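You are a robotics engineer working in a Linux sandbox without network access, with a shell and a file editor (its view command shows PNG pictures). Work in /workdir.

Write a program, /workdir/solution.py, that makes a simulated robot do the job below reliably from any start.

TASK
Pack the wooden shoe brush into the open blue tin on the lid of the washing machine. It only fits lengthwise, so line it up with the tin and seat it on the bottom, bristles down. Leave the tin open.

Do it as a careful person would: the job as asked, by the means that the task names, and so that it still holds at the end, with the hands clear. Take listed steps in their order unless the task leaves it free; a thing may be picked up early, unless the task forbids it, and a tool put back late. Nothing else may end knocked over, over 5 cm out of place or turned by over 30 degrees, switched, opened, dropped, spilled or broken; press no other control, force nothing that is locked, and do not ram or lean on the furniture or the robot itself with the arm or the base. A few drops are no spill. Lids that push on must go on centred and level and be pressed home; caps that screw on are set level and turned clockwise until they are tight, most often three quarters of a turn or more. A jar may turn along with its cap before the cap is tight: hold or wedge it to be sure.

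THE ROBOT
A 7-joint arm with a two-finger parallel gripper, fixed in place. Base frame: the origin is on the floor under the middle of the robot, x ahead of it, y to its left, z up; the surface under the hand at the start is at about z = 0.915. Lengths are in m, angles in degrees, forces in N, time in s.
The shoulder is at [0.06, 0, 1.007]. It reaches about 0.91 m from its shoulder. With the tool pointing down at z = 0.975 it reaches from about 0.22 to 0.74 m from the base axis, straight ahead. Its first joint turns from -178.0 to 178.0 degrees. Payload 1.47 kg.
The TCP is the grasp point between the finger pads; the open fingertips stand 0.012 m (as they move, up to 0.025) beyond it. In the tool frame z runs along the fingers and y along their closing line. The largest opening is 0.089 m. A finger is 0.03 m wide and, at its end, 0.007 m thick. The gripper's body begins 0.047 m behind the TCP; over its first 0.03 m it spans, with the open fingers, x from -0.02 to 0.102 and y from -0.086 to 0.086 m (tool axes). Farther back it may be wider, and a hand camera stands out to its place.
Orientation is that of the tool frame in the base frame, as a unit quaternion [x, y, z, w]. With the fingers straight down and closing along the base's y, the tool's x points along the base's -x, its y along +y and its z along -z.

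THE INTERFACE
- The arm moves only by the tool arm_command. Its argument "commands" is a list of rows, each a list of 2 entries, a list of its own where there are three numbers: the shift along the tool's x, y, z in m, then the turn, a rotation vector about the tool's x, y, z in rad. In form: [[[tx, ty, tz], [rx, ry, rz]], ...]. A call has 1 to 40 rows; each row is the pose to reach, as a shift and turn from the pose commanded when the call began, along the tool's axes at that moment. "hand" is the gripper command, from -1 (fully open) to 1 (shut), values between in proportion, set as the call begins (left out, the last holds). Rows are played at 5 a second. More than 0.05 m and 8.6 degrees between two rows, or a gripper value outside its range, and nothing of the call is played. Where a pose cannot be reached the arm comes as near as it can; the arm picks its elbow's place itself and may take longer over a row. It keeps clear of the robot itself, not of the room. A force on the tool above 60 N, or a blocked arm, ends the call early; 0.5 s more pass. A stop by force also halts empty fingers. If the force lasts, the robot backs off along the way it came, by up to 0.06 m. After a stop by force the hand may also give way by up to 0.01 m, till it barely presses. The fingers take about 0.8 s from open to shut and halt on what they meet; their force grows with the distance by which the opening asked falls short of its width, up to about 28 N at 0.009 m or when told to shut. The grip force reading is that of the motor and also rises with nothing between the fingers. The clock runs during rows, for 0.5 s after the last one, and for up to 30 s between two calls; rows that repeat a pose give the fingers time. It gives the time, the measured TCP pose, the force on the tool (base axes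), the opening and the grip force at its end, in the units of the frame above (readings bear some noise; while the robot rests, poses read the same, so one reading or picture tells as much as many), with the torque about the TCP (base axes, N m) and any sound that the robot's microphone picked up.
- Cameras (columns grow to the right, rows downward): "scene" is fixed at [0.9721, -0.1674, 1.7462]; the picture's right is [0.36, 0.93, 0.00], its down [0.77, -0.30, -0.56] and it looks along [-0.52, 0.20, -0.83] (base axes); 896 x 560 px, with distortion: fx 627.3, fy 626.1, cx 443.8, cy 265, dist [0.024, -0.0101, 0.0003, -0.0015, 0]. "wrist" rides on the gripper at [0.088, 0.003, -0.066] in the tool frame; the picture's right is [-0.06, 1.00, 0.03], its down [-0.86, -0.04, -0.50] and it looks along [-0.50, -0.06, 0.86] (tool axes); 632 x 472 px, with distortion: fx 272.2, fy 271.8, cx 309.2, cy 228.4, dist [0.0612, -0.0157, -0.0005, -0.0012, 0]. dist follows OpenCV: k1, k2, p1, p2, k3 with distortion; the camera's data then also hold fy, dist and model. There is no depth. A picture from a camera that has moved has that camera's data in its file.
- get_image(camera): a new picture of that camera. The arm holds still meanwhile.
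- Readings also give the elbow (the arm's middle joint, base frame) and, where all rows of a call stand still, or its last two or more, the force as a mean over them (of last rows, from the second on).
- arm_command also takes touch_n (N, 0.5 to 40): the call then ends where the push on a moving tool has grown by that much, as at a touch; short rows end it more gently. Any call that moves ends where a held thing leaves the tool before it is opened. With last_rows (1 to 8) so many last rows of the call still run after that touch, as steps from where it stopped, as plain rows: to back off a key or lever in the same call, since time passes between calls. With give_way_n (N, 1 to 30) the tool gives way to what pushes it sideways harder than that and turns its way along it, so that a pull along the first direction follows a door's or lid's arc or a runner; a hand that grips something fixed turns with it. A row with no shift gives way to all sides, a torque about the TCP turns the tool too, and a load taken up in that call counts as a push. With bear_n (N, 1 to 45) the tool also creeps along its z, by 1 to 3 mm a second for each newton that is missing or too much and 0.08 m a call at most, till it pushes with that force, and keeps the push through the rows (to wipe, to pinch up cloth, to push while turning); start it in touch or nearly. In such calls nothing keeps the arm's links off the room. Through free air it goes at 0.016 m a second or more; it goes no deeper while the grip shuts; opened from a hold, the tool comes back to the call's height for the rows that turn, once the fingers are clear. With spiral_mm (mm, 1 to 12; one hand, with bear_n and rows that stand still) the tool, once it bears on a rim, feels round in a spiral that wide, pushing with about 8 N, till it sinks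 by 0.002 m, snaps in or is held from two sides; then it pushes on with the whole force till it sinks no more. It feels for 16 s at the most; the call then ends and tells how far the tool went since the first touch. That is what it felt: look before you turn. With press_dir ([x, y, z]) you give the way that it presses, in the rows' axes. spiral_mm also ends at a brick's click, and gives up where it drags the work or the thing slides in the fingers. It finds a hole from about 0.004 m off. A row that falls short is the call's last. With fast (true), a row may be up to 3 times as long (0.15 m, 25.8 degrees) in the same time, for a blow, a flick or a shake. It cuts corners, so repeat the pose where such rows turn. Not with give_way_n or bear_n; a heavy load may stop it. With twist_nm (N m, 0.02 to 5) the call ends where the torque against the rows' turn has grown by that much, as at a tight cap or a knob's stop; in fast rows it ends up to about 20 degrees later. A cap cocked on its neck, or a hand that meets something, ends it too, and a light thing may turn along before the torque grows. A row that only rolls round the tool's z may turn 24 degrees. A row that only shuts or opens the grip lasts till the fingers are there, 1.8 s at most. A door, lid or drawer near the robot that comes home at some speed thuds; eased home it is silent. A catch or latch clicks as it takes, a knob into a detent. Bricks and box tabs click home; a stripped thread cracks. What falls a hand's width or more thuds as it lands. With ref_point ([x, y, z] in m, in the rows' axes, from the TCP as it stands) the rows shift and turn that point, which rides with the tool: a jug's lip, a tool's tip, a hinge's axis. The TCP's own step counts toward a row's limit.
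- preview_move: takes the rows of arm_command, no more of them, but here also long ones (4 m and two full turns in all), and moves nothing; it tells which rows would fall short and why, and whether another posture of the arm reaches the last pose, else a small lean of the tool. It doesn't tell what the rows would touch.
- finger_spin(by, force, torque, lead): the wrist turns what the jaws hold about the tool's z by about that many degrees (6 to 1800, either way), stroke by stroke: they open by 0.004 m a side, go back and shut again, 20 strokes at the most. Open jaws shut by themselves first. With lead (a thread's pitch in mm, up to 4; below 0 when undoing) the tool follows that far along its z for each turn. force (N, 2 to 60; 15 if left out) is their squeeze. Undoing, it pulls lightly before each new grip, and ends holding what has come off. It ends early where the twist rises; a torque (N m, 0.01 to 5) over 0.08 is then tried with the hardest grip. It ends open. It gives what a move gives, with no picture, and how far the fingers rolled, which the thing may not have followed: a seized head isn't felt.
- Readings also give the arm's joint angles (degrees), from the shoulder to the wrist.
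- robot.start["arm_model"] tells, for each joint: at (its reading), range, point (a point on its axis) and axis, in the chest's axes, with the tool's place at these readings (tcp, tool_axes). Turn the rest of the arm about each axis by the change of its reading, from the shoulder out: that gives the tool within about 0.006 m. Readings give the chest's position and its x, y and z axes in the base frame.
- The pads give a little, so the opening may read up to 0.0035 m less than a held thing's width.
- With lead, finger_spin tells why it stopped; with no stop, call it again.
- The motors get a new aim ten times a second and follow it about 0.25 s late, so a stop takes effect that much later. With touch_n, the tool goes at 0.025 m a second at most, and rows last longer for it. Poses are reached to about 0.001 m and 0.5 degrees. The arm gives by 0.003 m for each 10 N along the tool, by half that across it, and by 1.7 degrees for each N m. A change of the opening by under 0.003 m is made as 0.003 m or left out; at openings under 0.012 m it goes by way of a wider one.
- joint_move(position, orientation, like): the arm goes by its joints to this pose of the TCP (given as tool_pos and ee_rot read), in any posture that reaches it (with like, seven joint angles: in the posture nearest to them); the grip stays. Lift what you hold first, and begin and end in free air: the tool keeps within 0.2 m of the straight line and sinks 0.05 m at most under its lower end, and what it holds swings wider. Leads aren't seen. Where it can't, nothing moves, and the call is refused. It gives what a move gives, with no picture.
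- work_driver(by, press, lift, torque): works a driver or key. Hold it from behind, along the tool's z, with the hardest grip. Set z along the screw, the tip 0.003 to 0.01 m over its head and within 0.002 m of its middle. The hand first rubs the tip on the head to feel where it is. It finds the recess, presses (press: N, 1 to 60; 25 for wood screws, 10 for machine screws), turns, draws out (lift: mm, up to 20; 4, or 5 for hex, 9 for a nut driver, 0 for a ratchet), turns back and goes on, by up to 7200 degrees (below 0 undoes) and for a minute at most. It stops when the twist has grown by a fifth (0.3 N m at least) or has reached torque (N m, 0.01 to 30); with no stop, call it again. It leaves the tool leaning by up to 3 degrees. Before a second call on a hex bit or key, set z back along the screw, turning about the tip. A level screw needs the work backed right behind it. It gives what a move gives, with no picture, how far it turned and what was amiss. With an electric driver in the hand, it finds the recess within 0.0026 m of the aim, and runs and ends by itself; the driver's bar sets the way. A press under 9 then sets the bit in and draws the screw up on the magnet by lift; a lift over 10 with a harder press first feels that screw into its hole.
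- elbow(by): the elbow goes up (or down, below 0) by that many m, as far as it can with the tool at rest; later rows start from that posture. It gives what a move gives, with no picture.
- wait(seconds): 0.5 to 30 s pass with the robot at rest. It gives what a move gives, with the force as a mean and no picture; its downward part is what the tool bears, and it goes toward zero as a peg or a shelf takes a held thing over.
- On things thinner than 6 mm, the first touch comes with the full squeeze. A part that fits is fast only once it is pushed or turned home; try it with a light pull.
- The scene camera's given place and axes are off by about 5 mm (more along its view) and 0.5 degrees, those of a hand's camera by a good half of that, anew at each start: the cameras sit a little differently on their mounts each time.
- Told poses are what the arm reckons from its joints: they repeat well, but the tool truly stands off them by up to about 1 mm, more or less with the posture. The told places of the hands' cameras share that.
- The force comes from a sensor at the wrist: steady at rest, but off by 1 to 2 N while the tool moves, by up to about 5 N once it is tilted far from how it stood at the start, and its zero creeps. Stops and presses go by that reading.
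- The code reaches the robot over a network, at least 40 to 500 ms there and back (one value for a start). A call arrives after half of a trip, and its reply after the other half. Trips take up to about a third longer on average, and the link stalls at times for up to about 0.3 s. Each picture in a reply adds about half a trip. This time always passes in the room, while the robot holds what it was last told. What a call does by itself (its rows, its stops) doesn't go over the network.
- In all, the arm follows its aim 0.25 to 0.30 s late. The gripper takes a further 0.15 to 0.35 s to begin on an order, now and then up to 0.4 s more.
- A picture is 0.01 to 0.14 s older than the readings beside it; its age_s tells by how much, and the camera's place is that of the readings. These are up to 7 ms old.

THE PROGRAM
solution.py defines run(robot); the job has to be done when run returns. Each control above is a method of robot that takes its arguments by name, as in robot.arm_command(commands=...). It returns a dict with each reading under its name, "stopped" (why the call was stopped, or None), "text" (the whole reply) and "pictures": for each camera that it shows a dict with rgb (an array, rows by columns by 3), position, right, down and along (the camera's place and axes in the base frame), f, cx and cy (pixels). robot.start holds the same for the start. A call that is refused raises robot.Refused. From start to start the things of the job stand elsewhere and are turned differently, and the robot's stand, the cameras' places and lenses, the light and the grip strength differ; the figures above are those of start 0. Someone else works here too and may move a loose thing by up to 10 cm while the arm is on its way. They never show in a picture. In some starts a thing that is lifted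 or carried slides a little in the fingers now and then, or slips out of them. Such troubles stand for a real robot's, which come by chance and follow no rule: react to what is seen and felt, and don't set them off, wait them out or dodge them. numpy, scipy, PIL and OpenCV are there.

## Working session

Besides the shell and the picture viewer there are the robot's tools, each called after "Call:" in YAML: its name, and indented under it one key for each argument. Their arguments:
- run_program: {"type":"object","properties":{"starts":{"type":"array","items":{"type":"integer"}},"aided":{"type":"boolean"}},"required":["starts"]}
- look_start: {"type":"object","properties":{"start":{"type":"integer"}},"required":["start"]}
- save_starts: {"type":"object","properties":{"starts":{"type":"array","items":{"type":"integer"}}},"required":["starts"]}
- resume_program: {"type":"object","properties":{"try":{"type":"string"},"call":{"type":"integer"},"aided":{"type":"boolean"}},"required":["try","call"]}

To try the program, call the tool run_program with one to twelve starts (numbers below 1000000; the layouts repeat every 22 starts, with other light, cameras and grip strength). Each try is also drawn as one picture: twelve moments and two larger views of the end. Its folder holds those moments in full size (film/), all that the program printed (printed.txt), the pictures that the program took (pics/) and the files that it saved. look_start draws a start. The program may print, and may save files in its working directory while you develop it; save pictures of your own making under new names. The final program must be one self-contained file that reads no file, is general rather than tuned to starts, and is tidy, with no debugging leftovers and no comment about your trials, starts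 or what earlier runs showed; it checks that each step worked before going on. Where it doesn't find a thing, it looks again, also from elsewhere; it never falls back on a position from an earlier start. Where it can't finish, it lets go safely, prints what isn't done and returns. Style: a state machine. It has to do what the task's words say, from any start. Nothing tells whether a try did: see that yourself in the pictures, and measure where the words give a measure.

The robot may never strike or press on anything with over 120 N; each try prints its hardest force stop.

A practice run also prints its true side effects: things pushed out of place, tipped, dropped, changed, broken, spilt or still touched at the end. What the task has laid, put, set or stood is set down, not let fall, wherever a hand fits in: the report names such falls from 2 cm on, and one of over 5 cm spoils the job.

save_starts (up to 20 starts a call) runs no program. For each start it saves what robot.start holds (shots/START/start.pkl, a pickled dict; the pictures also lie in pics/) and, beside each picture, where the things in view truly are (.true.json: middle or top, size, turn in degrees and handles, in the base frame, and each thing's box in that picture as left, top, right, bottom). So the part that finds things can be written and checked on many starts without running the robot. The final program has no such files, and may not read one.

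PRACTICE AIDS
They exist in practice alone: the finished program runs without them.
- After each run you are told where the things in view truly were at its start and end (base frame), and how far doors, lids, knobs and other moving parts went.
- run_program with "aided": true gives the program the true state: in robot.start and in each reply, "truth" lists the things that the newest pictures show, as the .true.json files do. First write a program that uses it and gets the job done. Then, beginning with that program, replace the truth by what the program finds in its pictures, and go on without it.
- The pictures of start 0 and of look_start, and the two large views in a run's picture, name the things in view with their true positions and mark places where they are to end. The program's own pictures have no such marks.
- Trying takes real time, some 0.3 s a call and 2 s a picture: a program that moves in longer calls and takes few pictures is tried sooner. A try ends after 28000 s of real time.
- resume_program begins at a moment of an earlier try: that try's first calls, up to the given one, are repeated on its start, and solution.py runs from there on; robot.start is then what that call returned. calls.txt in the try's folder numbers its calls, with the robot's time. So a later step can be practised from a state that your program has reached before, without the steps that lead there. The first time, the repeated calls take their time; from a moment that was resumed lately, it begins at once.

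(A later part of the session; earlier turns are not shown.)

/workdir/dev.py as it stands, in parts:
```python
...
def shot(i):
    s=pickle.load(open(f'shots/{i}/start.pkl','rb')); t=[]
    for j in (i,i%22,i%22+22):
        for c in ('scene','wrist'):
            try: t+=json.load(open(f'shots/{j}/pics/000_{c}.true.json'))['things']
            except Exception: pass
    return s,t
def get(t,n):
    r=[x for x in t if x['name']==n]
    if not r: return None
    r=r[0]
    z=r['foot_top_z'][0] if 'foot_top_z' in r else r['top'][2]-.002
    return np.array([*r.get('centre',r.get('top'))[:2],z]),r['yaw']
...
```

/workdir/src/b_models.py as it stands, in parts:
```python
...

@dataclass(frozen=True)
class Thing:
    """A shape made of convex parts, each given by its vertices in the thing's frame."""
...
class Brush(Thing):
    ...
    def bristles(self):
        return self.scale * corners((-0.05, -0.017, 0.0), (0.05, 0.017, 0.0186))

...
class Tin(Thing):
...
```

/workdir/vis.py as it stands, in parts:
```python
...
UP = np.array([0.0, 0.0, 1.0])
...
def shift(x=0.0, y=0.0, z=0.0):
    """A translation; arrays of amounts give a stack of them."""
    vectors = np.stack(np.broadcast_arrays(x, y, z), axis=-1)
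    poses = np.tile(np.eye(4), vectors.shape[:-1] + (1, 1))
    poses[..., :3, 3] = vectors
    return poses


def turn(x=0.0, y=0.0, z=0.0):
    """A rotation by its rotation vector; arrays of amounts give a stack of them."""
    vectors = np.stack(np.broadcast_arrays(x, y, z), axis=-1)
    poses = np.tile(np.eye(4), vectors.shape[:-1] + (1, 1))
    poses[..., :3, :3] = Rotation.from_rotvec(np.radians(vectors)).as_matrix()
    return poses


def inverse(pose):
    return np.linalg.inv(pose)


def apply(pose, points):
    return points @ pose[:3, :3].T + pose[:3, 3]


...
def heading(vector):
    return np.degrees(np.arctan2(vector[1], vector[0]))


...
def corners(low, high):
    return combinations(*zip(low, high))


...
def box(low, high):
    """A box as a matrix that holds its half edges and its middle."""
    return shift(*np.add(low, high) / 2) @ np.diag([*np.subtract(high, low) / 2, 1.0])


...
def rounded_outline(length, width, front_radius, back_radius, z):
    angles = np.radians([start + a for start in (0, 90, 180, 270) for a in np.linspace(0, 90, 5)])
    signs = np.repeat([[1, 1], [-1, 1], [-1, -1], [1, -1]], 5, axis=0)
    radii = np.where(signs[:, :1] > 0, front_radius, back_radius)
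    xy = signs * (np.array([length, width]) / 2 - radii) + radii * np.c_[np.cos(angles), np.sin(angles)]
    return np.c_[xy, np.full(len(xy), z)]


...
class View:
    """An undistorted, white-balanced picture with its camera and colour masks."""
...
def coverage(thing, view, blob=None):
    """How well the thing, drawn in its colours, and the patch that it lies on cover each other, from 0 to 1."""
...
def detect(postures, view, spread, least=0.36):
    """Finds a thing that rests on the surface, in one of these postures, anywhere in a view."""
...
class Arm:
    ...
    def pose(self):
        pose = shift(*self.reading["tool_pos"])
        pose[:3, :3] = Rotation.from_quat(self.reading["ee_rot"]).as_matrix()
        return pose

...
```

```bash
cd /workdir && cat src/e_job.py; cat build.sh hook.py exp1.py lg.sh dev.py
```

```text
# ---------------------------------------------------------------- the robot

class Arm:
    def __init__(self, robot):
        self.robot = robot
        self.reading = robot.start
        self.camera_offset = np.zeros(3)

    @property
    def pose(self):
        pose = shift(*self.reading["tool_pos"])
        pose[:3, :3] = Rotation.from_quat(self.reading["ee_rot"]).as_matrix()
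        return pose

    @property
    def opening(self):
        return self.reading["grip_width"]

    def calibrate_camera(self):
        """Finds where the hand camera truly sits from how it sees the open fingers."""
        spread = dict(x=0.003, y=0.003, z=0.003, roll=0.3, pitch=0.3, yaw=0.3)
        seen, support = refine(Fingertips(self.pose, self.opening), [self.look()], spread, (35, 20, 10, 5, 3, 3))
        if support > 0.6:
            self.camera_offset -= (inverse(self.pose) @ seen.pose)[:3, 3]
        return support > 0.6

    def look(self, camera="wrist"):
        picture = self.robot.get_image(camera=camera)["pictures"][camera]
        return View(picture, self.pose[:3, :3] @ self.camera_offset) if camera == "wrist" else View(picture)

    def unfold(self, tool):
        """Goes to a pose with the elbow straight up and the last joint in the middle of its range."""
        self.reading = self.robot.joint_move(position=tool[:3, 3].tolist(),
                                             orientation=Rotation.from_matrix(tool[:3, :3]).as_quat().tolist(),
                                             like=[float(heading(tool[:3, 3] - SHOULDER)), 0, 0, 90, 0, 70, 0])

    def straighten_elbow(self):
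        """Brings the elbow back up where it has drifted to one side."""
        if abs(self.reading["joint angles"][2]) > 15:
            with suppress(self.robot.Refused):
                self.reading = self.robot.elbow(by=0.1)

    def move(self, stops, step, angle_step, **options):
        """Moves through the stops, by so much in each row. Tells whether it got to the last one."""
        tools = line([self.pose, *stops], step, angle_step)
        for first in range(0, len(tools), 40):
            rows = [[move[:3, 3].tolist(), np.radians(rotation_vector(move)).tolist()]
                    for move in inverse(self.pose) @ tools[first:first + 40]]
            self.reading = self.robot.arm_command(commands=rows, **options)
            if self.reading["stopped"]:
                return False
        return near(self.pose, tools[-1], 0.006, 3)

    def set_opening(self, opening):
        hand = float(np.clip(1 - 2 * opening / FULL_OPENING, -1, 1))
        self.reading = self.robot.arm_command(commands=[[[0, 0, 0], [0, 0, 0]]] * 2, hand=hand)


# ---------------------------------------------------------------- the job

class Job:
    """A state machine: each state is a method that does one step, checks it and returns the next state."""

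    MOST_VISITS = 8
    NUDGES = (0.0, 0.0, 0.002, -0.002, 0.004, -0.004)

    def __init__(self, robot):
        self.robot = robot
        self.arm = Arm(robot)
        self.surface = 0.925
        self.console = 0.9
        self.is_free = None
        self.tin = None
        self.brush = None  # where it lies
        self.held = None  # the brush in the tool frame, while it is gripped
        self.target = None
        self.path = None
        self.rim_touches = 0
        self.seated = False

    def run(self):
        state, visits, setbacks = self.prepare, Counter(), Counter()
        while state:
            visits[state] += 1
            if visits[state] > self.MOST_VISITS:
                return self.give_up(f"the step '{state.__name__}' keeps failing")
            try:
                state = state()
            except Slipped:
                state = self.recover
            except (Trouble, self.robot.Refused) as trouble:
                setbacks[state] += 1
                if setbacks[state] > 2:
                    return self.give_up(trouble)
                state = self.recover

    # ---- states

    def prepare(self):
        self.arm.set_opening(FULL_OPENING)
        scene = self.arm.look("scene")
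        self.tin, self.brush = self.detect_tin(scene), self.detect_brush(scene)
        landmarks = [thing.pose[:3, 3] for thing in (self.tin, self.brush) if thing] or [SHOULDER + (0.6, 0, 0)]
        self.is_free = free_space(scene, self.surface, landmarks)
        calibrated = self.arm.calibrate_camera()
        for side in (0.0, 0.15, -0.15):
            self.arm.unfold(shift(z=0.06) @ self.lookout((0.5, side)))
            if calibrated or self.arm.calibrate_camera():
                break
        return self.find_tin

    def find_tin(self):
        """Measures the tin, and with it the height of the surface, from two sides."""
        self.tin = self.tin or self.search(self.detect_tin, "tin")
        place = self.tin.pose[:2, 3]
        baseline = 0.15 if self.held else 0.07
        views = [self.look_down_on(place + (0, side)) for side in (-baseline, baseline)]
        guesses = [self.tin, *filter(None, map(self.detect_tin, views))]
        self.tin = best_fit(guesses, views, dict(x=0.02, y=0.02, z=0.01, yaw=10, scale=0.003, lid_angle=5))
        if not self.tin or norm(self.tin.pose[:2, 3] - place) > 0.06:
            return self.find_tin
        self.surface = self.tin.pose[2, 3]
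        return self.carry if self.held else self.find_brush

    def find_brush(self):
        self.brush = self.brush or self.search(self.detect_brush, "brush")
        place = self.brush.pose[:2, 3]
        self.brush = self.detect_brush(self.look_down_on(place))
        if not self.brush or norm(self.brush.pose[:2, 3] - place) > 0.08:
            return self.find_brush
        self.console = max(self.console, extent(self.brush.boxes(), np.array([1, 0, 0])).max() + 0.02)
        return self.finish if self.seated and self.is_packed(self.brush) else self.approach

    def approach(self):
        self.target, opening = plan_grasp(self.brush, self.tin, self.room())
        if opening < self.arm.opening - 0.003:
            self.arm.set_opening(opening)
        self.travel(self.target @ shift(z=-STANDOFF))
        self.arm.set_opening(opening)
        seen = self.see_brush_again()
        if not seen:
            return self.find_brush
        still_there = near(seen.pose, self.brush.pose, 0.006, 4)
        self.target = seen.pose @ inverse(self.brush.pose) @ self.target
        self.brush = seen
        return self.grasp if still_there else self.approach

    def grasp(self):
        self.glide([self.target], 0.004, touch_n=4)
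        seen = self.see_brush_again()
        if seen and near(seen.pose, self.brush.pose, 0.005, 6) and near(self.arm.pose, self.target, 0.004, 3):
            opening = self.arm.opening
            self.arm.set_opening(0)
            if 0.03 < self.arm.opening < 0.052:
                self.held, self.brush = replace(seen, pose=inverse(self.arm.pose) @ seen.pose), None
                self.seated = False
                return self.lift
            self.arm.set_opening(opening)
        self.glide([self.target @ shift(z=-STANDOFF)], 0.01)
        self.brush = seen or self.brush
        return self.find_brush

    def lift(self):
        self.glide([within_reach(shift(z=CARRY_HEIGHT) @ self.arm.pose)], 0.006)
        return self.carry if self.measure_grip(self.arm.look()) else self.park

    def carry(self):
        self.path = packing_path(self.tin, inverse(self.held.pose))
        if self.path is None:
            return self.park
        self.travel(self.path[0])
        return self.align

    def park(self):
        """Stands the brush on a free spot within easy reach, to take it anew."""
        tool = next(parking_poses(self.held, self.arm.pose, self.tin, self.room(), self.is_free), None)
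        if tool is None:
            raise Trouble("there is no free spot for the brush")
        spot = tool @ self.held.pose
        self.travel(within_reach(shift(z=CARRY_HEIGHT) @ tool))
        self.measure_grip(self.arm.look())
        tool = within_reach(spot @ inverse(self.held.pose))
        self.glide(shift(z=[0.015, -0.008]) @ tool, 0.002, touch_n=3)
        self.let_go(0.066)
        self.glide([within_reach(self.arm.pose @ shift(z=-STANDOFF))], 0.01)
        return self.approach

    def align(self):
        """Sees the brush and the tin in one picture, and lines them up."""
        view = self.arm.look()
        self.measure_grip(view)
        self.tin = best_fit([self.tin], [view], dict(x=0.01, y=0.01, z=0.0005, yaw=4))
        if not self.tin:
            return self.find_tin
        self.path = packing_path(self.tin, inverse(self.held.pose))
        in_line = self.path is not None and near(self.arm.pose, self.path[0], 0.005, 3)
        return self.insert if in_line else self.carry

    def insert(self):
        """Lowers the brush until it touches. Where that is the rim, it tries again a little farther along."""
        nudge = self.NUDGES[self.rim_touches % len(self.NUDGES)]
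        self.path = shift(*self.tin.pose[:3, 0] * nudge) @ self.path
        self.glide(self.path[:1], 0.002)
        self.glide(self.path[1:], 0.0025, touch_n=3)
        self.measure_grip(self.arm.look())
        if self.height_of(self.carried()) < self.tin.floor + 0.005:
            return self.release
        self.rim_touches += 1
        self.back_out_of_tin()
        return self.align

    def release(self):
        self.let_go(self.arm.opening + 0.005)
        self.seated = True
        self.back_out_of_tin()
        return self.verify

    def verify(self):
        views = [self.arm.look(), self.look_down_on(self.tin.pose[:2, 3])]
        self.tin = best_fit([self.tin], views, dict(x=0.01, y=0.01, z=0.001, yaw=4, lid_angle=3))
        if not self.tin:
            return self.find_tin
        x, y, _ = apply(self.brush.pose, 0.025 * UP)
        flat = shift(x, y, self.surface + self.tin.floor) @ turn(z=heading(self.brush.pose[:3, 0]))
        seen = best_fit([replace(self.brush, pose=flat)], views, dict(x=0.005, y=0.01, z=0.005, roll=3, pitch=5, yaw=5))
        return self.finish if seen and self.is_packed(seen) else self.find_brush

    def recover(self):
        """Draws back from whatever went wrong and takes stock."""
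        pose = self.arm.pose
        rise = np.clip(self.surface + 0.13 - pose[2, 3], 0.0, 0.08)
        self.glide([within_reach(shift(z=rise) @ pose)], 0.005, touch_n=8)
        return self.find_tin

    def finish(self):
        print("Done: the brush lies in the open tin, bristles down.")

    def give_up(self, reason):
        if self.held and self.tin:
            with suppress(Trouble, self.robot.Refused):
                self.park()
        with suppress(Trouble, self.robot.Refused):
            if self.held:
                self.glide([shift(z=-self.height_of(self.carried()) - 0.005) @ self.arm.pose], 0.003, touch_n=3)
                self.let_go(self.arm.opening + 0.006)
            self.travel(self.lookout(self.arm.pose[:2, 3]))
        print(f"Not done: the brush is not known to be seated in the tin, because {reason}.")

    # ---- moving

    def room(self):
        return Room(self.surface, self.console, (self.tin, self.brush))

    def glide(self, stops, step, angle_step=3, **options):
        arrived = self.arm.move(stops, step, angle_step, **options)
        if self.held and not arrived:
            self.arm.set_opening(0)
        if self.held and self.arm.opening < 0.025:
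            self.brush, self.held = self.carried(), None
            raise Slipped()
        return arrived

    def travel(self, goal):
        hand = hand_boxes(self.arm.opening, self.held)
        step, height_cost = (0.018, 300) if self.held else (0.03, 0)
        for stop in plan_route(self.arm.pose, goal, self.room(), hand, height_cost):
            if not near(self.arm.pose, stop, 0.001, 0.3) and not self.glide([stop], step, 7):
                raise Trouble("the arm was held up on its way")

    def back_out_of_tin(self):
        way_out = [tool for tool in self.path[::-1] if tool[2, 3] > self.arm.pose[2, 3] + 0.005]
        if way_out and not self.glide(way_out, 0.005):
            raise Trouble("the hand was held up in the tin")

    def let_go(self, opening):
        self.brush, self.held = self.carried(), None
        self.arm.set_opening(opening)

    # ---- looking

    def lookout(self, place):
        """A tool pose above all things, from which the camera looks straight down on a place."""
        outward = np.array([place[0], max(place[1], -0.32)]) - SHOULDER[:2]
        height = self.surface + (0.25 if self.held else 0.21)
        return (shift(*SHOULDER[:2], height) @ turn(z=heading(outward))
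                @ shift(np.clip(norm(outward) - 0.06, 0.38, 0.71)) @ turn(y=-30) @ FINGERS_DOWN)

    def look_down_on(self, place):
        self.travel(self.lookout(place))
        self.arm.straighten_elbow()
        if not self.held and self.arm.opening < FULL_OPENING - 0.003:
            self.arm.set_opening(FULL_OPENING)
        return self.arm.look()

    def search(self, detector, name):
        """Looks for a thing with both cameras: from here, from higher up, and then from all round."""
        here = self.arm.pose
        above = within_reach(shift(z=max(self.surface + 0.21 - here[2, 3], 0)) @ here)
        for stop in [here, above, *map(self.lookout, combinations((0.5, 0.8), (0.25, 0.0, -0.25)))]:
            self.travel(stop)
            thing = detector(self.arm.look()) or detector(self.arm.look("scene"))
            if thing:
                return thing
        raise Trouble(f"the {name} is nowhere to be seen")

    def detect_tin(self, view):
        return detect(tin_guesses(self.surface), view, dict(x=0.02, y=0.02, z=0.003, yaw=10, lid_angle=3))

    def detect_brush(self, view):
        return detect(brush_guesses(self.surface), view, dict(x=0.02, y=0.02, z=0.001, yaw=10, taper=0.003))

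    def see_brush_again(self):
        spread = dict(x=0.01, y=0.01, z=0.001, yaw=5, taper=0.003)
        return best_fit([self.brush], [self.arm.look()], spread, (25, 14, 9, 5, 3, 3))

    def measure_grip(self, view):
        """Finds how the brush sits between the fingers, which have turned it square to their faces."""
        along = unit(self.held.pose[:3, 0] * (1, 0, 1))
        middle = apply(self.held.pose, 0.03 * UP) * (1, 0, 1)
        across = np.array([0, np.sign(self.held.pose[1, 1]), 0])
        square = frames(middle[None], along[None], across[None])[0] @ shift(z=-0.03)
        askew = 0.5 if self.arm.opening < BRUSH_WIDTH + 0.0005 else 6
        spread = dict(x=0.005, y=0.001 * askew, z=0.005, roll=askew, pitch=5, yaw=askew, taper=0.001)
        held = best_fit([replace(self.held, pose=self.arm.pose @ square)], [view], spread, (35, 20, 10, 5, 3, 3))
        if held:
            self.held = replace(held, pose=inverse(self.arm.pose) @ held.pose)
        return held is not None

    def carried(self):
        return replace(self.held, pose=self.arm.pose @ self.held.pose)

    def height_of(self, brush):
        return -extent(brush.boxes(), -UP).max() - self.surface

    def is_packed(self, brush):
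        return (self.tin.surrounds(brush.pose) and angle_between(brush.pose[:3, 2], UP) < 10
                and abs(brush.pose[2, 3] - self.surface - self.tin.floor) < 0.007)


def run(robot):
    Job(robot).run()
#!/bin/bash
cd /workdir; cat src/[a-e]_*.py > vis.py; cat vis.py "$@" > solution.py; python -c "import solution"


# ---- development hook
import pickle, functools, traceback
_L=[]; _V=[]; _J=[None]
def _log(*a): _L.append(' '.join(str(x) for x in a))
def _f(p): return f"[{p[0,3]:.4f} {p[1,3]:.4f} {p[2,3]:.4f} yaw {heading(p[:3,0]):.1f} tilt {angle_between(np.abs(p[:3,2]),UP):.1f}]"
def _truth(r):
    o=''
    for t in r.get('truth') or []:
        if t['name'] in('shoe brush','laces tin') and 'centre' in t: o+=f" {t['name'][-5:]}:{t['centre'][:2]} z{t['foot_top_z'][0]} y{t['yaw']} t{t['tilt']}"
    return o
class _R:
    def __init__(s,r): s.r=r; s.start=r.start; s.Refused=r.Refused; s.n=0
    def __getattr__(s,n):
        def call(**k):
            s.n+=1
            try: o=getattr(s.r,n)(**k)
            except s.Refused as e: _log('   REFUSED',n,e); raise
            if n=='get_image':
                j=_J[0]; _V.append((s.n,o['pictures'],j.arm.pose,j.arm.camera_offset.copy(),o.get('truth'),{a:getattr(j,a) and vars(getattr(j,a)) for a in('tin','brush','held')},j.surface)); _log(f"   {s.n} pic {k['camera']}",_truth(o))
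            else:
                p=shift(*o['tool_pos']); p[:3,:3]=Rotation.from_quat(o['ee_rot']).as_matrix()
                _log(f"   {s.n} t{o['time']:.0f} {len(k.get('commands',[]))}r",{a:round(b,2) for a,b in k.items() if a in('hand','touch_n')} or '',_f(p),'w',o['grip_width'],'F',o['force'],'j',[round(x) for x in o['joint angles']],(o['stopped'] or '')[:70],_truth(o))
            return o
        return call
def _wrap(n):
    f=getattr(Job,n)
    @functools.wraps(f)
    def g(s):
        _J[0]=s; _log('STATE',n); s.__dict__.setdefault('trail',[]).append(n)
        try: return f(s)
        except Exception as e: _log('  EXC',repr(e)); s.trail.append('!'+type(e).__name__); raise
        finally: _log('  =>',*(f"{a} {_f(getattr(s,a).pose)}" for a in('tin','brush','held') if getattr(s,a)), 'carried '+_f(s.carried().pose) if s.held else '')
    setattr(Job,n,g)
for _n in 'prepare find_tin find_brush approach grasp lift carry park align insert release verify recover'.split(): _wrap(_n)
_refine=refine
def refine(t,v,s,r):
    o,su=_refine(t,v,s,r); _log('     fit',type(t).__name__,_f(o.pose),f'sup {su:.2f} cov {min(coverage(o,x) for x in v):.2f}',{k:round(float(x),4) for k,x in vars(o).items() if k!='pose'}); return o,su
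def run(robot):
    j=Job(_R(robot)); _J[0]=j
    try:
        if 'setup' in globals(): setup(j)
        j.run()
    except Exception: print(traceback.format_exc())
    finally:
        print(' '.join(j.trail),f"t={j.arm.reading['time']:.0f}")
        open('log.txt','w').write('\n'.join(_L)+'\n'); pickle.dump(_V,open('views.pkl','wb'))

def _tb(j):
    t=[t for t in j.arm.reading['truth'] if t['name']=='shoe brush'][0]; return t
def setup(j):
    j.prepare(); j.find_tin()
    ev=[]; moves=0; 
    def rel():
        t=_tb(j); return np.r_[apply(inverse(j.arm.pose),np.array(t['centre']))*1e3,t['tilt']]
    try:
      while moves<24:
        j.arm.set_opening(.089); j.arm.look('scene'); t=_tb(j)
        j.brush=Brush(shift(*t['centre'][:2],j.surface)@turn(z=t['yaw']))
        tool,op=plan_grasp(j.brush,j.tin,j.room()); j.travel(tool@shift(z=-STANDOFF))
        if norm(np.subtract(_tb(j)['centre'],t['centre']))>.003: continue
        if not j.glide([tool@shift(z=.018)],.004,touch_n=4) or norm(np.subtract(_tb(j)['centre'],t['centre']))>.003: j.glide([tool@shift(z=-STANDOFF)],.02); moves+=1; continue
        j.arm.set_opening(0); j.held=replace(j.brush,pose=inverse(j.arm.pose)@j.brush.pose); j.brush=None
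        r0=rel(); t0=j.arm.reading['time']; a=within_reach(shift(z=.04)@j.arm.pose); b=within_reach(shift(*unit((a-j.tin.pose)[:3,3]*(0,1,0))*.04,)@shift(z=.03)@a); ev.append(f'G(t{t["tilt"]})')
        try:
            k=0
            while moves<24:
                moves+=1; k+=1; j.glide([a if k%2 else b],.012); r=rel()
                if np.abs(r-r0).max()>1.8: ev.append(f'm{k}:{np.round(r-r0).astype(int).tolist()}'); r0=r
        except Slipped:
            ev.append(f'm{k}:OUT@{j.arm.reading["time"]-t0:.0f}s'); j.glide([within_reach(shift(z=.06)@j.arm.pose)],.02)
    finally:
        print(' '.join(ev))
    j.run=lambda:None
#!/bin/bash
# compact log: lg.sh run
grep -v "fit " /workdir/runs/$1/log.txt | sed 's/ F \[[^]]*\]//; s/ s tin:/ T/; s/stopped in row [0-9]*: the force on the tool changed by as much as was as[ked]*/TOUCH/; s/: the held thing left the tool; the commanded pose is/ SLIP/' | grep -v " pic \|=>" | cut -c1-230
import pickle,json,numpy as np,cv2
def shot(i):
    s=pickle.load(open(f'shots/{i}/start.pkl','rb')); t=[]
    for j in (i,i%22,i%22+22):
        for c in ('scene','wrist'):
            try: t+=json.load(open(f'shots/{j}/pics/000_{c}.true.json'))['things']
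            except Exception: pass
    return s,t
def get(t,n):
    r=[x for x in t if x['name']==n]
    if not r: return None
    r=r[0]
    z=r['foot_top_z'][0] if 'foot_top_z' in r else r['top'][2]-.002
    return np.array([*r.get('centre',r.get('top'))[:2],z]),r['yaw']
def draw(S,view,things,k=1):
    im=(np.clip(view.rgb*.8,0,1)**.7*255).astype(np.uint8)[...,::-1].copy()
    im=cv2.resize(im,None,fx=k,fy=k,interpolation=cv2.INTER_CUBIC)
    for th in things:
        w,p,n=S.outline(th,view); o=S.edge_offsets(view,th.colour,p,n,3)
        for q,e in zip(p,o):
            cv2.circle(im,tuple(np.round(((q+.5)*k-.5)*8).astype(int)),8,(0,255,0) if abs(e)<1 else (0,255,255) if np.isfinite(e) else (0,0,255),-1,cv2.LINE_AA,3)
    return im
def mont(ims,n,f='m.png'):
    h,w=ims[0].shape[:2]; ims=[cv2.resize(i,(w,h)) for i in ims]
    while len(ims)%n: ims.append(ims[0]*0)
    cv2.imwrite(f,np.vstack([np.hstack(ims[r:r+n]) for r in range(0,len(ims),n)]))
def joint(S,items,shape,iters=5,reaches=(14,9,5,3,3)):
    """items: [thing,views,spread]; shape: dict name->sigma"""
    names=list(shape); sc=np.array(list(shape.values())); d=np.zeros(len(names))
    for it in range(iters):
        H=np.eye(len(names)); g=d.copy(); outs=[]
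        for th0,views,spread in items:
            base=S.adjusted(th0,zip(names,d*sc)); th,su=S.refine(base,views,spread,reaches); outs.append((th,su))
            if su<.4: continue
            M=[]
            for v in views:
                w,p,n=S.outline(th,v); o=S.edge_offsets(v,th.colour,p,n,4); k=np.isfinite(o); M.append((v,w[k],(p+o[:,None]*n)[k],n[k]))
            def res(t):
                V=S.apply(t.pose,np.vstack(t.parts())); return np.concatenate([((v.project(w@V)-e)*n).sum(1) for v,w,e,n in M])
            r=res(th); W=.5/np.sqrt(1+(r/1.)**2)
            J=lambda D: np.array([(res(S.adjusted(th,{k:s*.01}))-r)/.01*W for k,s in D.items()]).T
            A,B=J(spread),J(shape)
            rel=S.inverse(base.pose)@th.pose; cur=dict(zip(('x','y','z','roll','pitch','yaw'),[*rel[:3,3],*S.rotation_vector(rel)]))
            u=np.array([(cur[k] if k in cur else getattr(th,k)-getattr(base,k))/s for k,s in spread.items()])
            Ai=np.linalg.inv(A.T@A+np.eye(len(u))); 
            H+=B.T@B-B.T@A@Ai@A.T@B; g+=B.T@(r*W)-B.T@A@Ai@(A.T@(r*W)+u)
        d-=np.linalg.solve(H,g)
    print({k:round(float(getattr(items[0][0],k)+x),5) for k,x in zip(names,d*sc)},np.round(np.sqrt(np.diag(np.linalg.inv(H)))*sc*1e3,2))
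    return outs
def tool(l):
    from scipy.spatial.transform import Rotation
    T=np.eye(4); T[:3,3]=l['tool_pos']; T[:3,:3]=Rotation.from_quat(l['ee_rot']).as_matrix(); return T
def views(run):
    import vis as S
    out={}
    for n,pics,pose,off,truth,things,surf in pickle.load(open(f'runs/{run}/views.pkl','rb')):
        (c,p),=pics.items()
        th={k:v and (S.Tin if k=='tin' else S.Brush)(**v) for k,v in things.items()}
        out[n]=dict(pic=p,cam=c,pose=pose,off=pose[:3,:3]@off if c=='wrist' else np.zeros(3),truth=truth,surface=surf,**th)
    return out
def V(d):
    import vis as S
    return S.View(d['pic'],d['off'])
def openings(run):
    import re
    w=.0888; o={}
    for l in open(f'runs/{run}/log.txt'):
        m=re.match(r'\s+(\d+) (t\d|pic)',l)
        if m:
            k=re.search(r' w ([\d.]+)',l)
            if k: w=float(k[1])
            o[int(m[1])]=w
    return o
_views=views
def views(run):
    D=_views(run); o=openings(run)
    for n,d in D.items(): d['w']=o[n]
    return D
def V(d):
    import vis as S
    v=S.View(d['pic'],d['off'])
    return v.without(d['pose']@S.hand_boxes(d['w'])[:6]) if d['cam']=='wrist' else v
def tru(d,name):
    r=[x for x in d['truth'] or [] if x['name']==name and 'centre' in x]; return r[0] if r else None
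```

```bash
cd /workdir && sed -i 's/corners((-0.05, -0.017, 0.0), (0.05, 0.017, 0.0186))/corners((-0.0485, -0.0162, 0.0), (0.0485, 0.0162, 0.0186))/' src/b_models.py && cat src/[a-e]_*.py > vis.py && cat t2.py t7.py && nproc && python - <<'E'
import json
d=json.load(open('shots/0/pics/000_scene.true.json'))
for t in d['things']: print(t)
E
```

```text
import vis as S, time
from dev import *
from vis import *
np.set_printoptions(precision=1,suppress=True)
for i in range(32):
    s,t=shot(i); t0=time.time(); v=View(s['pictures']['scene']); out=f'{i:2d} '
    for cls,name,ys in ((Tin,'laces tin',range(0,360,15)),(Brush,'shoe brush',range(0,180,15))):
        p,y=get(t,name); res=[]
        for b in blobs(v,cls.colour,.96):
            th,sc=match_blob([cls(shift(z=.928)@turn(z=a)) for a in ys],v,b)
            th,su=refine(th,[v],dict(x=.02,y=.02,z=.005,yaw=10),(6,3))
            res.append((su,sc,th))
        res.sort(key=lambda r:-r[0]); su,sc,th=res[0]; m=ys[-1]+15
        out+=f"{(th.pose[:3,3]-p)*1e3} {(heading(th.pose[:3,0])-y+m/2)%m-m/2:.1f} {sc:.2f} {su:.2f} {[(round(r[1],2),round(r[0],2)) for r in res[1:]]} | ".replace('np.float64','')
    print(out,f'{time.time()-t0:.1f}s')
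import vis as S, time, sys
from vis import *
from dev import *
np.set_printoptions(precision=3,suppress=True,linewidth=200)
def desc(brush,tool):
    g=inverse(brush.pose)@tool@shift(z=fingertip(.042)-.007)@FINGERS_DOWN
    if g[0,0]<0: g=g@turn(z=180)
    tw,ro,pi=Rotation.from_matrix(g[:3,:3]).as_euler('ZXY',degrees=True)
    return f'pitch {pi:4.0f} roll {ro:4.0f} twist {tw:4.0f} off {g[0,3]*1e3:4.0f} spin {tool_coordinates(tool)[5]:4.0f}'
if __name__=='__main__':
  for i in range(22):
    s,t=shot(i); p,y=get(t,'shoe brush'); b=Brush(shift(*p)@turn(z=y)); z=p[2]; p,y=get(t,'laces tin'); tin=Tin(shift(*p[:2],z)@turn(z=y))
    con=max(.9,extent(b.boxes(),np.array([1.,0,0])).max()+.02)
    room=Room(z,con,[tin,b]); t0=time.time(); o=f'{i:2d} '
    try:
        tool,op=plan_grasp(b,tin,room); o+=desc(b,tool)+f' op {op} cl {room.clearance(tool[None],hand_boxes(op))} {time.time()-t0:.1f}s'
        w=desc(b,tool).split(); g=inverse(b.pose)@tool; grip=hold(0 if g[0,0]>0 else 180,float(w[1]),float(w[7])/1e3)
        held=Brush(inverse(grip)); up=within_reach(shift(z=.035)@tool); room=Room(z,con,[tin]); path=packing_path(tin,grip)
        if path is None:
            f=free_space(View(s['pictures']['scene']),z,[tin.pose[:3,3],b.pose[:3,3]])
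            goal=next(parking_poses(held,up,tin,room,f)); o+=f' park {(goal@held.pose)[:2,3]} {tool_coordinates(goal)[5]:.0f}'; goal=shift(z=.035)@goal
        else: goal=path[0]; o+=f' direct {room.clearance(path[:3],hand_boxes(.042))} {tool_coordinates(goal)[5]:.0f}'
        r=plan_route(up,goal,room,hand_boxes(.042,held),300); o+=f' route {[np.round(q[:3,3]-[0,0,z],2).tolist() for q in r[:-1]]} {time.time()-t0:.1f}s'
    except (Trouble,StopIteration) as e: o+=' '+repr(e)
    print(o)
2
{'name': 'shoe brush', 'centre': [0.786, -0.002, 0.949], 'size': [0.11, 0.042, 0.04], 'yaw': 153.0, 'tilt': 0, 'foot_top_z': [0.929, 0.969], 'box': [488, 413, 526, 505]}
{'name': 'laces tin', 'top': [0.466, -0.113, 0.931], 'size': [0.108, 0.078], 'yaw': 138.0}
```

View /workdir/start0/pics/000_scene.png

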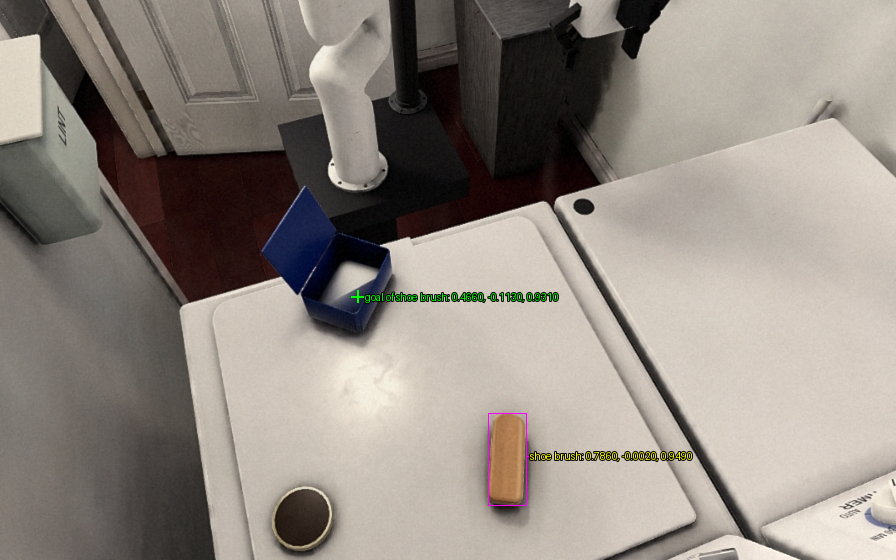

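```bash
cd /workdir && ls runs; ls runs/006_start13; head -c 1200 runs/006_start13/printed.txt; ./lg.sh 007_start14 | cut -c1-170 | head -60
```

```text
003_start10
003_start7
003_start9
004_start4
004_start6
005_start19
005_start4
005_start9
006_start0
006_start13
006_start18
007_start1
007_start14
007_start15
007_start17
007_start19
007_start21
008_start12
008_start16
008_start19
008_start20
008_start26
008_start29
008_start4
008_start7
calls.txt
film
film.png
log.txt
pics
printed.txt
solution.py
views.pkl
Not done: the brush is not known to be seated in the tin, because the step 'find_brush' keeps failing.
prepare find_tin find_brush approach grasp lift carry park !Slipped recover find_tin find_brush approach grasp lift carry !Slipped recover find_tin find_brush approach grasp lift carry !Slipped recover find_tin find_brush approach find_brush approach grasp find_brush approach find_brush approach find_brush approach find_brush approach find_brush approach find_brush approach find_brush approach find_brush approach find_brush approach find_brush approach find_brush approach t=214
STATE prepare
   1 t1 2r {'hand': -1.0} [0.3030 0.2386 1.2480 yaw 180.0 tilt 0.0] w 0.0888 j [45, -16, 0, 86, 0, 110, -135]   brush:[0.822, 0.012] z0.924 y-74.0 t0
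   4 t6 0r  [0.4400 -0.0001 1.1952 yaw 0.1 tilt 29.8] w 0.0888 j [0, -39, 0, 125, 0, 65, 0]   brush:[0.822, 0.012] z0.924 y-74.0 t0 T[0.672, -0.008] z0.924 y175.0 t0
STATE find_tin
   5 t9 7r  [0.6111 -0.0746 1.1365 yaw -7.5 tilt 30.2] w 0.0888 j [-4, -7, -4, 109, 0, 48, 0]   brush:[0.822, 0.012] z0.924 y-74.0 t0 T[0.672, -0.008] z0.924 y175.0 t0
   7 t12 5r  [0.6117 0.0525 1.1342 yaw 4.9 tilt 29.9] w 0.0888 j [2, -7, 3, 109, 0, 48, 1]   brush:[0.822, 0.012] z0.924 y-74.0 t0 T[0.672, -0.008] z0.924 y175.0 t0
STATE find_brush
   9 t15 6r  [0.7590 0.0062 1.1330 yaw 0.7 tilt 30.0] w 0.0888 j [0, 23, 0, 71, 0, 56, 0]   brush:[0.822, 0.012] z0.924 y-74.0 t0 T[0.672, -0.008] z0.924 y175.0 t0
STATE approach
   11 t17 2r {'hand': -0.48} [0.7585 0.0067 1.1330 yaw 0.7 tilt 30.1] w 0.0659 j [0, 23, 0, 72, 0, 56, 0]   brush:[0.822, 0.012] z0.924 y-74.0 t0 T[0.672, -0.008] z0.924 
   12 t20 10r  [0.7998 0.0237 1.0280 yaw -67.8 tilt 19.0] w 0.0659 j [10, 50, -12, 40, 0, 74, 69]   brush:[0.822, 0.012] z0.924 y-74.0 t0 T[0.672, -0.008] z0.924 y175.0 t
   13 t21 2r {'hand': -0.48} [0.7998 0.0238 1.0278 yaw -67.7 tilt 19.0] w 0.0659 j [10, 50, -12, 40, 0, 74, 69]   brush:[0.822, 0.012] z0.924 y-74.0 t0 T[0.672, -0.008] z
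STATE grasp
   15 t26 15r {'touch_n': 4} [0.8186 0.0148 0.9715 yaw -67.7 tilt 19.0] w 0.0659 j [8, 54, -12, 41, 0, 68, 69]   brush:[0.822, 0.012] z0.924 y-74.0 t0 T[0.672, -0.008] z0
   17 t28 2r {'hand': 1.0} [0.8183 0.0145 0.9758 yaw -67.8 tilt 19.5] w 0.0424 j [9, 54, -12, 42, 0, 68, 69]   brush:[0.826, 0.011] z0.923 y-65.0 t9 T[0.672, -0.008] z0.9
STATE lift
   18 t30 7r  [0.8064 0.0146 1.0054 yaw -67.8 tilt 19.2] w 0.0424 j [9, 50, -12, 44, 0, 70, 69]   brush:[0.814, 0.011] z0.953 y-65.0 t9 T[0.672, -0.008] z0.924 y175.0 t0
STATE carry
   20 t33 4r  [0.7858 0.0147 1.0557 yaw -67.8 tilt 19.2] w 0.0424 j [10, 45, -13, 44, 0, 75, 68]   brush:[0.794, 0.011] z1.003 y-65.0 t9 T[0.672, -0.008] z0.924 y175.0 t0
   21 t36 9r  [0.6676 -0.0023 1.0555 yaw -4.1 tilt 15.2] w 0.0424 j [5, 14, -4, 89, -5, 62, 8]   brush:[0.674, -0.005] z1.003 y-6.0 t6 T[0.672, -0.008] z0.924 y175.0 t0
STATE align
STATE insert
   23 t37 1r  [0.6671 -0.0017 1.0569 yaw -4.3 tilt 13.5] w 0.0424 j [5, 15, -4, 87, -4, 66, 7]   brush:[0.672, -0.004] z1.002 y-6.0 t7 T[0.672, -0.008] z0.924 y175.0 t0
   24 t45 36r {'touch_n': 3} [0.6670 -0.0049 0.9811 yaw -1.7 tilt 18.5] w 0.0421 j [9, 17, -6, 97, -15, 55, 15] TOUCH  brush:[0.673, -0.012] z0.927 y-5.0 t14 T[0.672, -0.
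   25 t46 2r {'hand': 1.0} [0.6673 -0.0049 0.9809 yaw -1.7 tilt 18.2] w 0.0421 j [9, 18, -6, 96, -15, 56, 14]   brush:[0.673, -0.012] z0.927 y-5.0 t14 T[0.672, -0.008] z0
STATE release
   27 t48 2r {'hand': -0.06} [0.6672 -0.0049 0.9809 yaw -1.7 tilt 18.2] w 0.0473 j [9, 18, -6, 96, -15, 56, 14]   brush:[0.673, -0.009] z0.928 y-4.0 t0 T[0.672, -0.008] z
   28 t52 17r  [0.6670 -0.0017 1.0558 yaw -3.8 tilt 14.1] w 0.0473 j [5, 15, -4, 88, -5, 64, 7]   brush:[0.673, -0.009] z0.928 y-4.0 t0 T[0.672, -0.008] z0.924 y175.0 t0
STATE verify
   30 t54 4r  [0.6128 -0.0060 1.1330 yaw -0.7 tilt 29.8] w 0.0473 j [4, -8, -4, 110, -1, 48, 1]   brush:[0.673, -0.009] z0.928 y-4.0 t0 T[0.672, -0.008] z0.924 y175.0 t0
   31 t56 2r {'hand': -1.0} [0.6128 -0.0058 1.1332 yaw -0.7 tilt 29.8] w 0.0883 j [4, -8, -4, 109, -1, 48, 1]   brush:[0.673, -0.009] z0.928 y-4.0 t0 T[0.672, -0.008] z0.
```

```bash
cd /workdir && python - <<'E'
import re
s=open('src/b_models.py').read()
a=s.index('@dataclass(frozen=True)\nclass Brush'); b=s.index('@dataclass(frozen=True)\nclass Tin')
s=s[:a]+'''@lru_cache(maxsize=None)
def brush_roll(angle):
    """A roll about the long axis through the middle of the brush."""
    return shift(z=0.0205) @ turn(x=angle) @ shift(z=-0.0205)


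@dataclass(frozen=True)
class Brush(Thing):
    lying: int = 0  # its roll within its frame: 0 on its bristles, 90 or -90 on a side, 180 on its back
    scale: float = 1.0
    taper: float = 0.0  # one end is rounder than the other

    @property
    def colour(self):
        return "wood or dark" if self.lying == 180 else "wood"

    def block(self):
        front, back = 0.0135 + self.taper, 0.0135 - self.taper
        profile = [(0.0024, 0.0186), (0.0007, 0.0193), (0.0, 0.021), (0.0, 0.0347), (0.0016, 0.0384), (0.0053, 0.04)]
        slices = [rounded_outline(0.11 - 2 * inset, 0.0417 - 2 * inset, front - inset, back - inset, z)
                  for inset, z in profile]
        return self.scale * apply(brush_roll(self.lying), np.vstack(slices))

    def bristles(self):
        return self.scale * apply(brush_roll(self.lying), corners((-0.0485, -0.0162, 0.0), (0.0485, 0.0162, 0.0186)))

    def parts(self):
        return [self.block()] if self.colour == "wood" else [self.block(), self.bristles()]

    def layers(self, eye):
        from_above = [(self.bristles(), "dark"), (self.block(), "wood")]
        eye_height = apply(inverse(self.pose @ brush_roll(self.lying)), eye)[2]
        return from_above if eye_height > 0.0186 else from_above[::-1]

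    def boxes(self):
        return self.pose @ [box(part.min(axis=0), part.max(axis=0)) for part in (self.block(), self.bristles())]

    def middle(self):
        return apply(self.pose, 0.02 * UP)

    def levelled(self):
        """The same brush in that one of its frames whose z is nearest to upright."""
        angle = max((0, 90, -90, 180), key=lambda angle: (self.pose @ brush_roll(angle))[2, 2])
        return replace(self, pose=self.pose @ brush_roll(angle), lying=(self.lying - angle + 90) % 360 - 90)


'''+s[b:]
open('src/b_models.py','w').write(s)
E
cat src/[a-e]_*.py > vis.py
cat > t2.py <<'E'
import vis as S, time
from dev import *
from vis import *
np.set_printoptions(precision=1,suppress=True)
L=[]
_r=S.refine
def refine(t,v,s,r):
    o,su=_r(t,v,s,r); L.append((getattr(o,'lying',''),round(su*coverage(o,v[0]),2))); return o,su
S.refine=refine
for i in range(32):
    s,t=shot(i); t0=time.time(); v=View(s['pictures']['scene']); out=f'{i:2d} '
    for P,name,m,sp in (([Tin(shift(z=.925))],'laces tin',360,dict(x=0.02, y=0.02, z=0.003, yaw=10, lid_angle=3)),([Brush(shift(z=.925),l) for l in (0,90,180)],'shoe brush',180,dict(x=0.02, y=0.02, z=0.001, yaw=10, taper=0.003))):
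        p,y=get(t,name); L.clear()
        th=detect(P,v,sp)
        out+=(f"{(th.pose[:2,3]-p[:2])*1e3} {(heading(th.pose[:3,0])-y+m/2)%m-m/2:.1f} " if th else 'NONE ')+' '.join(f'{a}:{b}' for a,b in L)+' | '
    print(out,f'{time.time()-t0:.1f}s')
E
python t2.py
```

```text
 0 [-12.1  -7.3] -0.1 :0.43 | [-10.2  -4.8] -0.2 0:0.92 0:0.11 90:0.27 90:0.09 180:0.17 180:0.24 180:0.05 180:0.04 |  1.8s
 1 [3.  5.7] 0.0 :0.89 | [ 6.  -2.5] -0.5 0:0.93 0:0.1 90:0.38 90:0.07 180:0.11 180:0.03 180:0.07 180:0.09 |  1.8s
 2 [-0.9  3.2] 0.2 :0.87 | [-1.4  2.2] -0.4 0:0.9 0:0.04 90:0.68 90:0.09 180:0.02 180:0.06 180:0.02 180:0.05 |  1.9s
 3 [ 2.4 -0.8] 0.3 :0.56 | [ 0.8 -1.6] 0.0 0:0.0 0:0.87 90:0.0 90:0.49 180:0.1 180:0.08 180:0.34 180:0.01 |  1.9s
 4 [ 2.5 -5.6] 0.5 :0.85 | [-1.5 -5.5] 0.9 0:0.85 90:0.44 180:0.02 180:0.0 180:0.04 180:0.04 |  1.6s
 5 [7.2 2.1] 0.3 :0.73 | [4.8 2.1] 0.1 0:0.87 0:0.02 90:0.36 90:0.03 180:0.12 180:0.06 180:0.03 |  1.6s
 6 [-6.4  0.9] -0.7 :0.86 | [-6.1  0.4] -0.1 0:0.03 0:0.9 0:0.03 0:0.0 90:0.02 90:0.31 90:0.07 90:0.0 180:0.12 180:0.06 180:0.02 180:0.0 |  2.6s
 7 [  2.2 -15. ] 0.9 :0.73 | [  2.3 -11.8] 0.6 0:0.85 90:0.31 180:0.14 180:0.06 |  1.2s
 8 [-16.6  -3.3] 0.0 :0.8 | [-10.8  -3.4] 0.3 0:0.77 90:0.26 180:0.12 180:0.02 180:0.0 180:0.0 |  1.4s
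 9 [1.9 0.7] 0.4 :0.66 | [1.6 0.1] 0.5 0:0.93 90:0.25 180:0.11 180:0.13 180:0.1 180:0.02 |  1.5s
10 [ 14.6 -29.7] 0.8 :0.76 | [ 16.4 -25. ] -0.2 0:0.88 0:0.02 90:0.36 90:0.04 180:0.1 180:0.04 180:0.12 |  1.7s
11 [13.3  5.4] 0.0 :0.51 | [9.2 1.4] 1.1 0:0.7 0:0.08 90:0.22 90:0.2 180:0.09 180:0.14 180:0.03 180:0.05 |  1.9s
12 [ 4.5 -7.9] 0.0 :0.46 | [ 5.2 -6.8] -0.1 0:0.91 90:0.41 180:0.11 180:0.03 180:0.01 180:0.02 |  1.4s
13 [-4.3 17.3] -0.3 :0.54 | [-10.4  10.7] -0.9 0:0.82 90:0.45 180:0.04 180:0.04 180:0.08 180:0.02 |  1.4s
14 [-1.5 -3.5] 0.6 :0.64 | [-3.8 -4.9] -0.3 0:0.58 0:0.01 90:0.35 90:0.01 180:0.04 180:0.1 180:0.02 180:0.0 |  1.9s
15 [7.  0.8] -0.0 :0.76 | [15.4 -6.3] -0.7 0:0.91 90:0.74 180:0.1 180:0.21 180:0.26 180:0.0 |  1.5s
16 [-1.6  7.5] 0.3 :0.7 | [0.4 9.6] 0.4 0:0.88 90:0.46 180:0.17 180:0.02 180:0.08 180:0.11 |  1.6s
17 [ 0.2 12.2] 0.2 :0.78 | [-1.4 12.1] 0.5 0:0.92 0:0.01 90:0.25 90:0.03 180:0.14 180:0.16 180:0.0 180:0.05 |  1.9s
18 [-0.1 -3.3] 0.2 :0.74 | [ 2.8 -0.8] -0.5 0:0.89 90:0.42 180:0.02 180:0.06 180:0.07 180:0.01 |  1.5s
19 [-10.1  -7.3] -1.0 :0.75 | [-6.1 -6.4] -0.5 0:0.86 0:0.25 90:0.35 90:0.21 180:0.08 180:0.17 180:0.05 180:0.0 |  1.9s
20 [ -4.9 -13.3] 0.7 :0.6 | [ -4.5 -13. ] -0.0 0:0.95 0:0.01 0:0.06 90:0.47 90:0.06 90:0.03 180:0.11 180:0.02 180:0.07 180:0.01 |  2.3s
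21 [-3.6  0.9] -0.4 :0.65 | [-3.8 -0. ] -0.1 0:0.86 90:0.2 180:0.01 180:0.14 180:0.22 180:0.39 |  1.5s
22 [0.2 5.3] -0.1 :0.79 | [-4.1  5.4] 0.1 0:0.8 90:0.2 180:0.1 180:0.22 180:0.03 180:0.06 |  1.5s
23 [15.3 -6.9] 0.1 :0.68 | [ 25.6 -10.4] -0.2 0:0.95 90:0.4 180:0.16 180:0.14 180:0.3 180:0.09 |  1.6s
24 [-4.2 -0.3] 0.4 :0.75 | [-6.5  0.7] 0.3 0:0.87 90:0.32 180:0.05 180:0.03 180:0.33 180:0.05 |  1.7s
25 [-2.7 -3.4] 0.3 :0.85 | [-4.2 -2. ] 0.0 0:0.84 90:0.29 180:0.01 180:0.03 180:0.03 180:0.17 |  1.5s
26 [ 9.8 -3.3] -0.8 :0.72 | [ 6.  -4.8] 0.7 0:0.59 90:0.23 180:0.09 180:0.05 180:0.05 180:0.07 |  1.4s
27 [4.8 1.9] -0.3 :0.74 | [3.4 3.5] -0.1 0:0.93 0:0.21 90:0.45 90:0.21 180:0.07 180:0.09 180:0.0 180:0.12 |  1.7s
28 [-2.  -3.3] 0.1 :0.75 | [-2.7 -2.1] 0.3 0:0.87 90:0.24 180:0.1 180:0.01 180:0.02 180:0.05 |  1.4s
29 [-10.8  -1.8] -0.2 :0.54 | [-13.4   3.1] 0.8 0:0.9 90:0.43 180:0.03 180:0.03 180:0.04 180:0.03 |  1.4s
30 [3.3 0.1] -0.5 :0.6 | [ 6.4 -0.9] 0.2 0:0.86 90:0.58 180:0.34 180:0.03 180:0.31 180:0.06 |  1.4s
31 [-6.   6.2] 0.1 :0.67 | [-6.9  8.2] 0.6 0:0.8 90:0.27 180:0.02 180:0.01 180:0.0 180:0.06 |  1.4s
```

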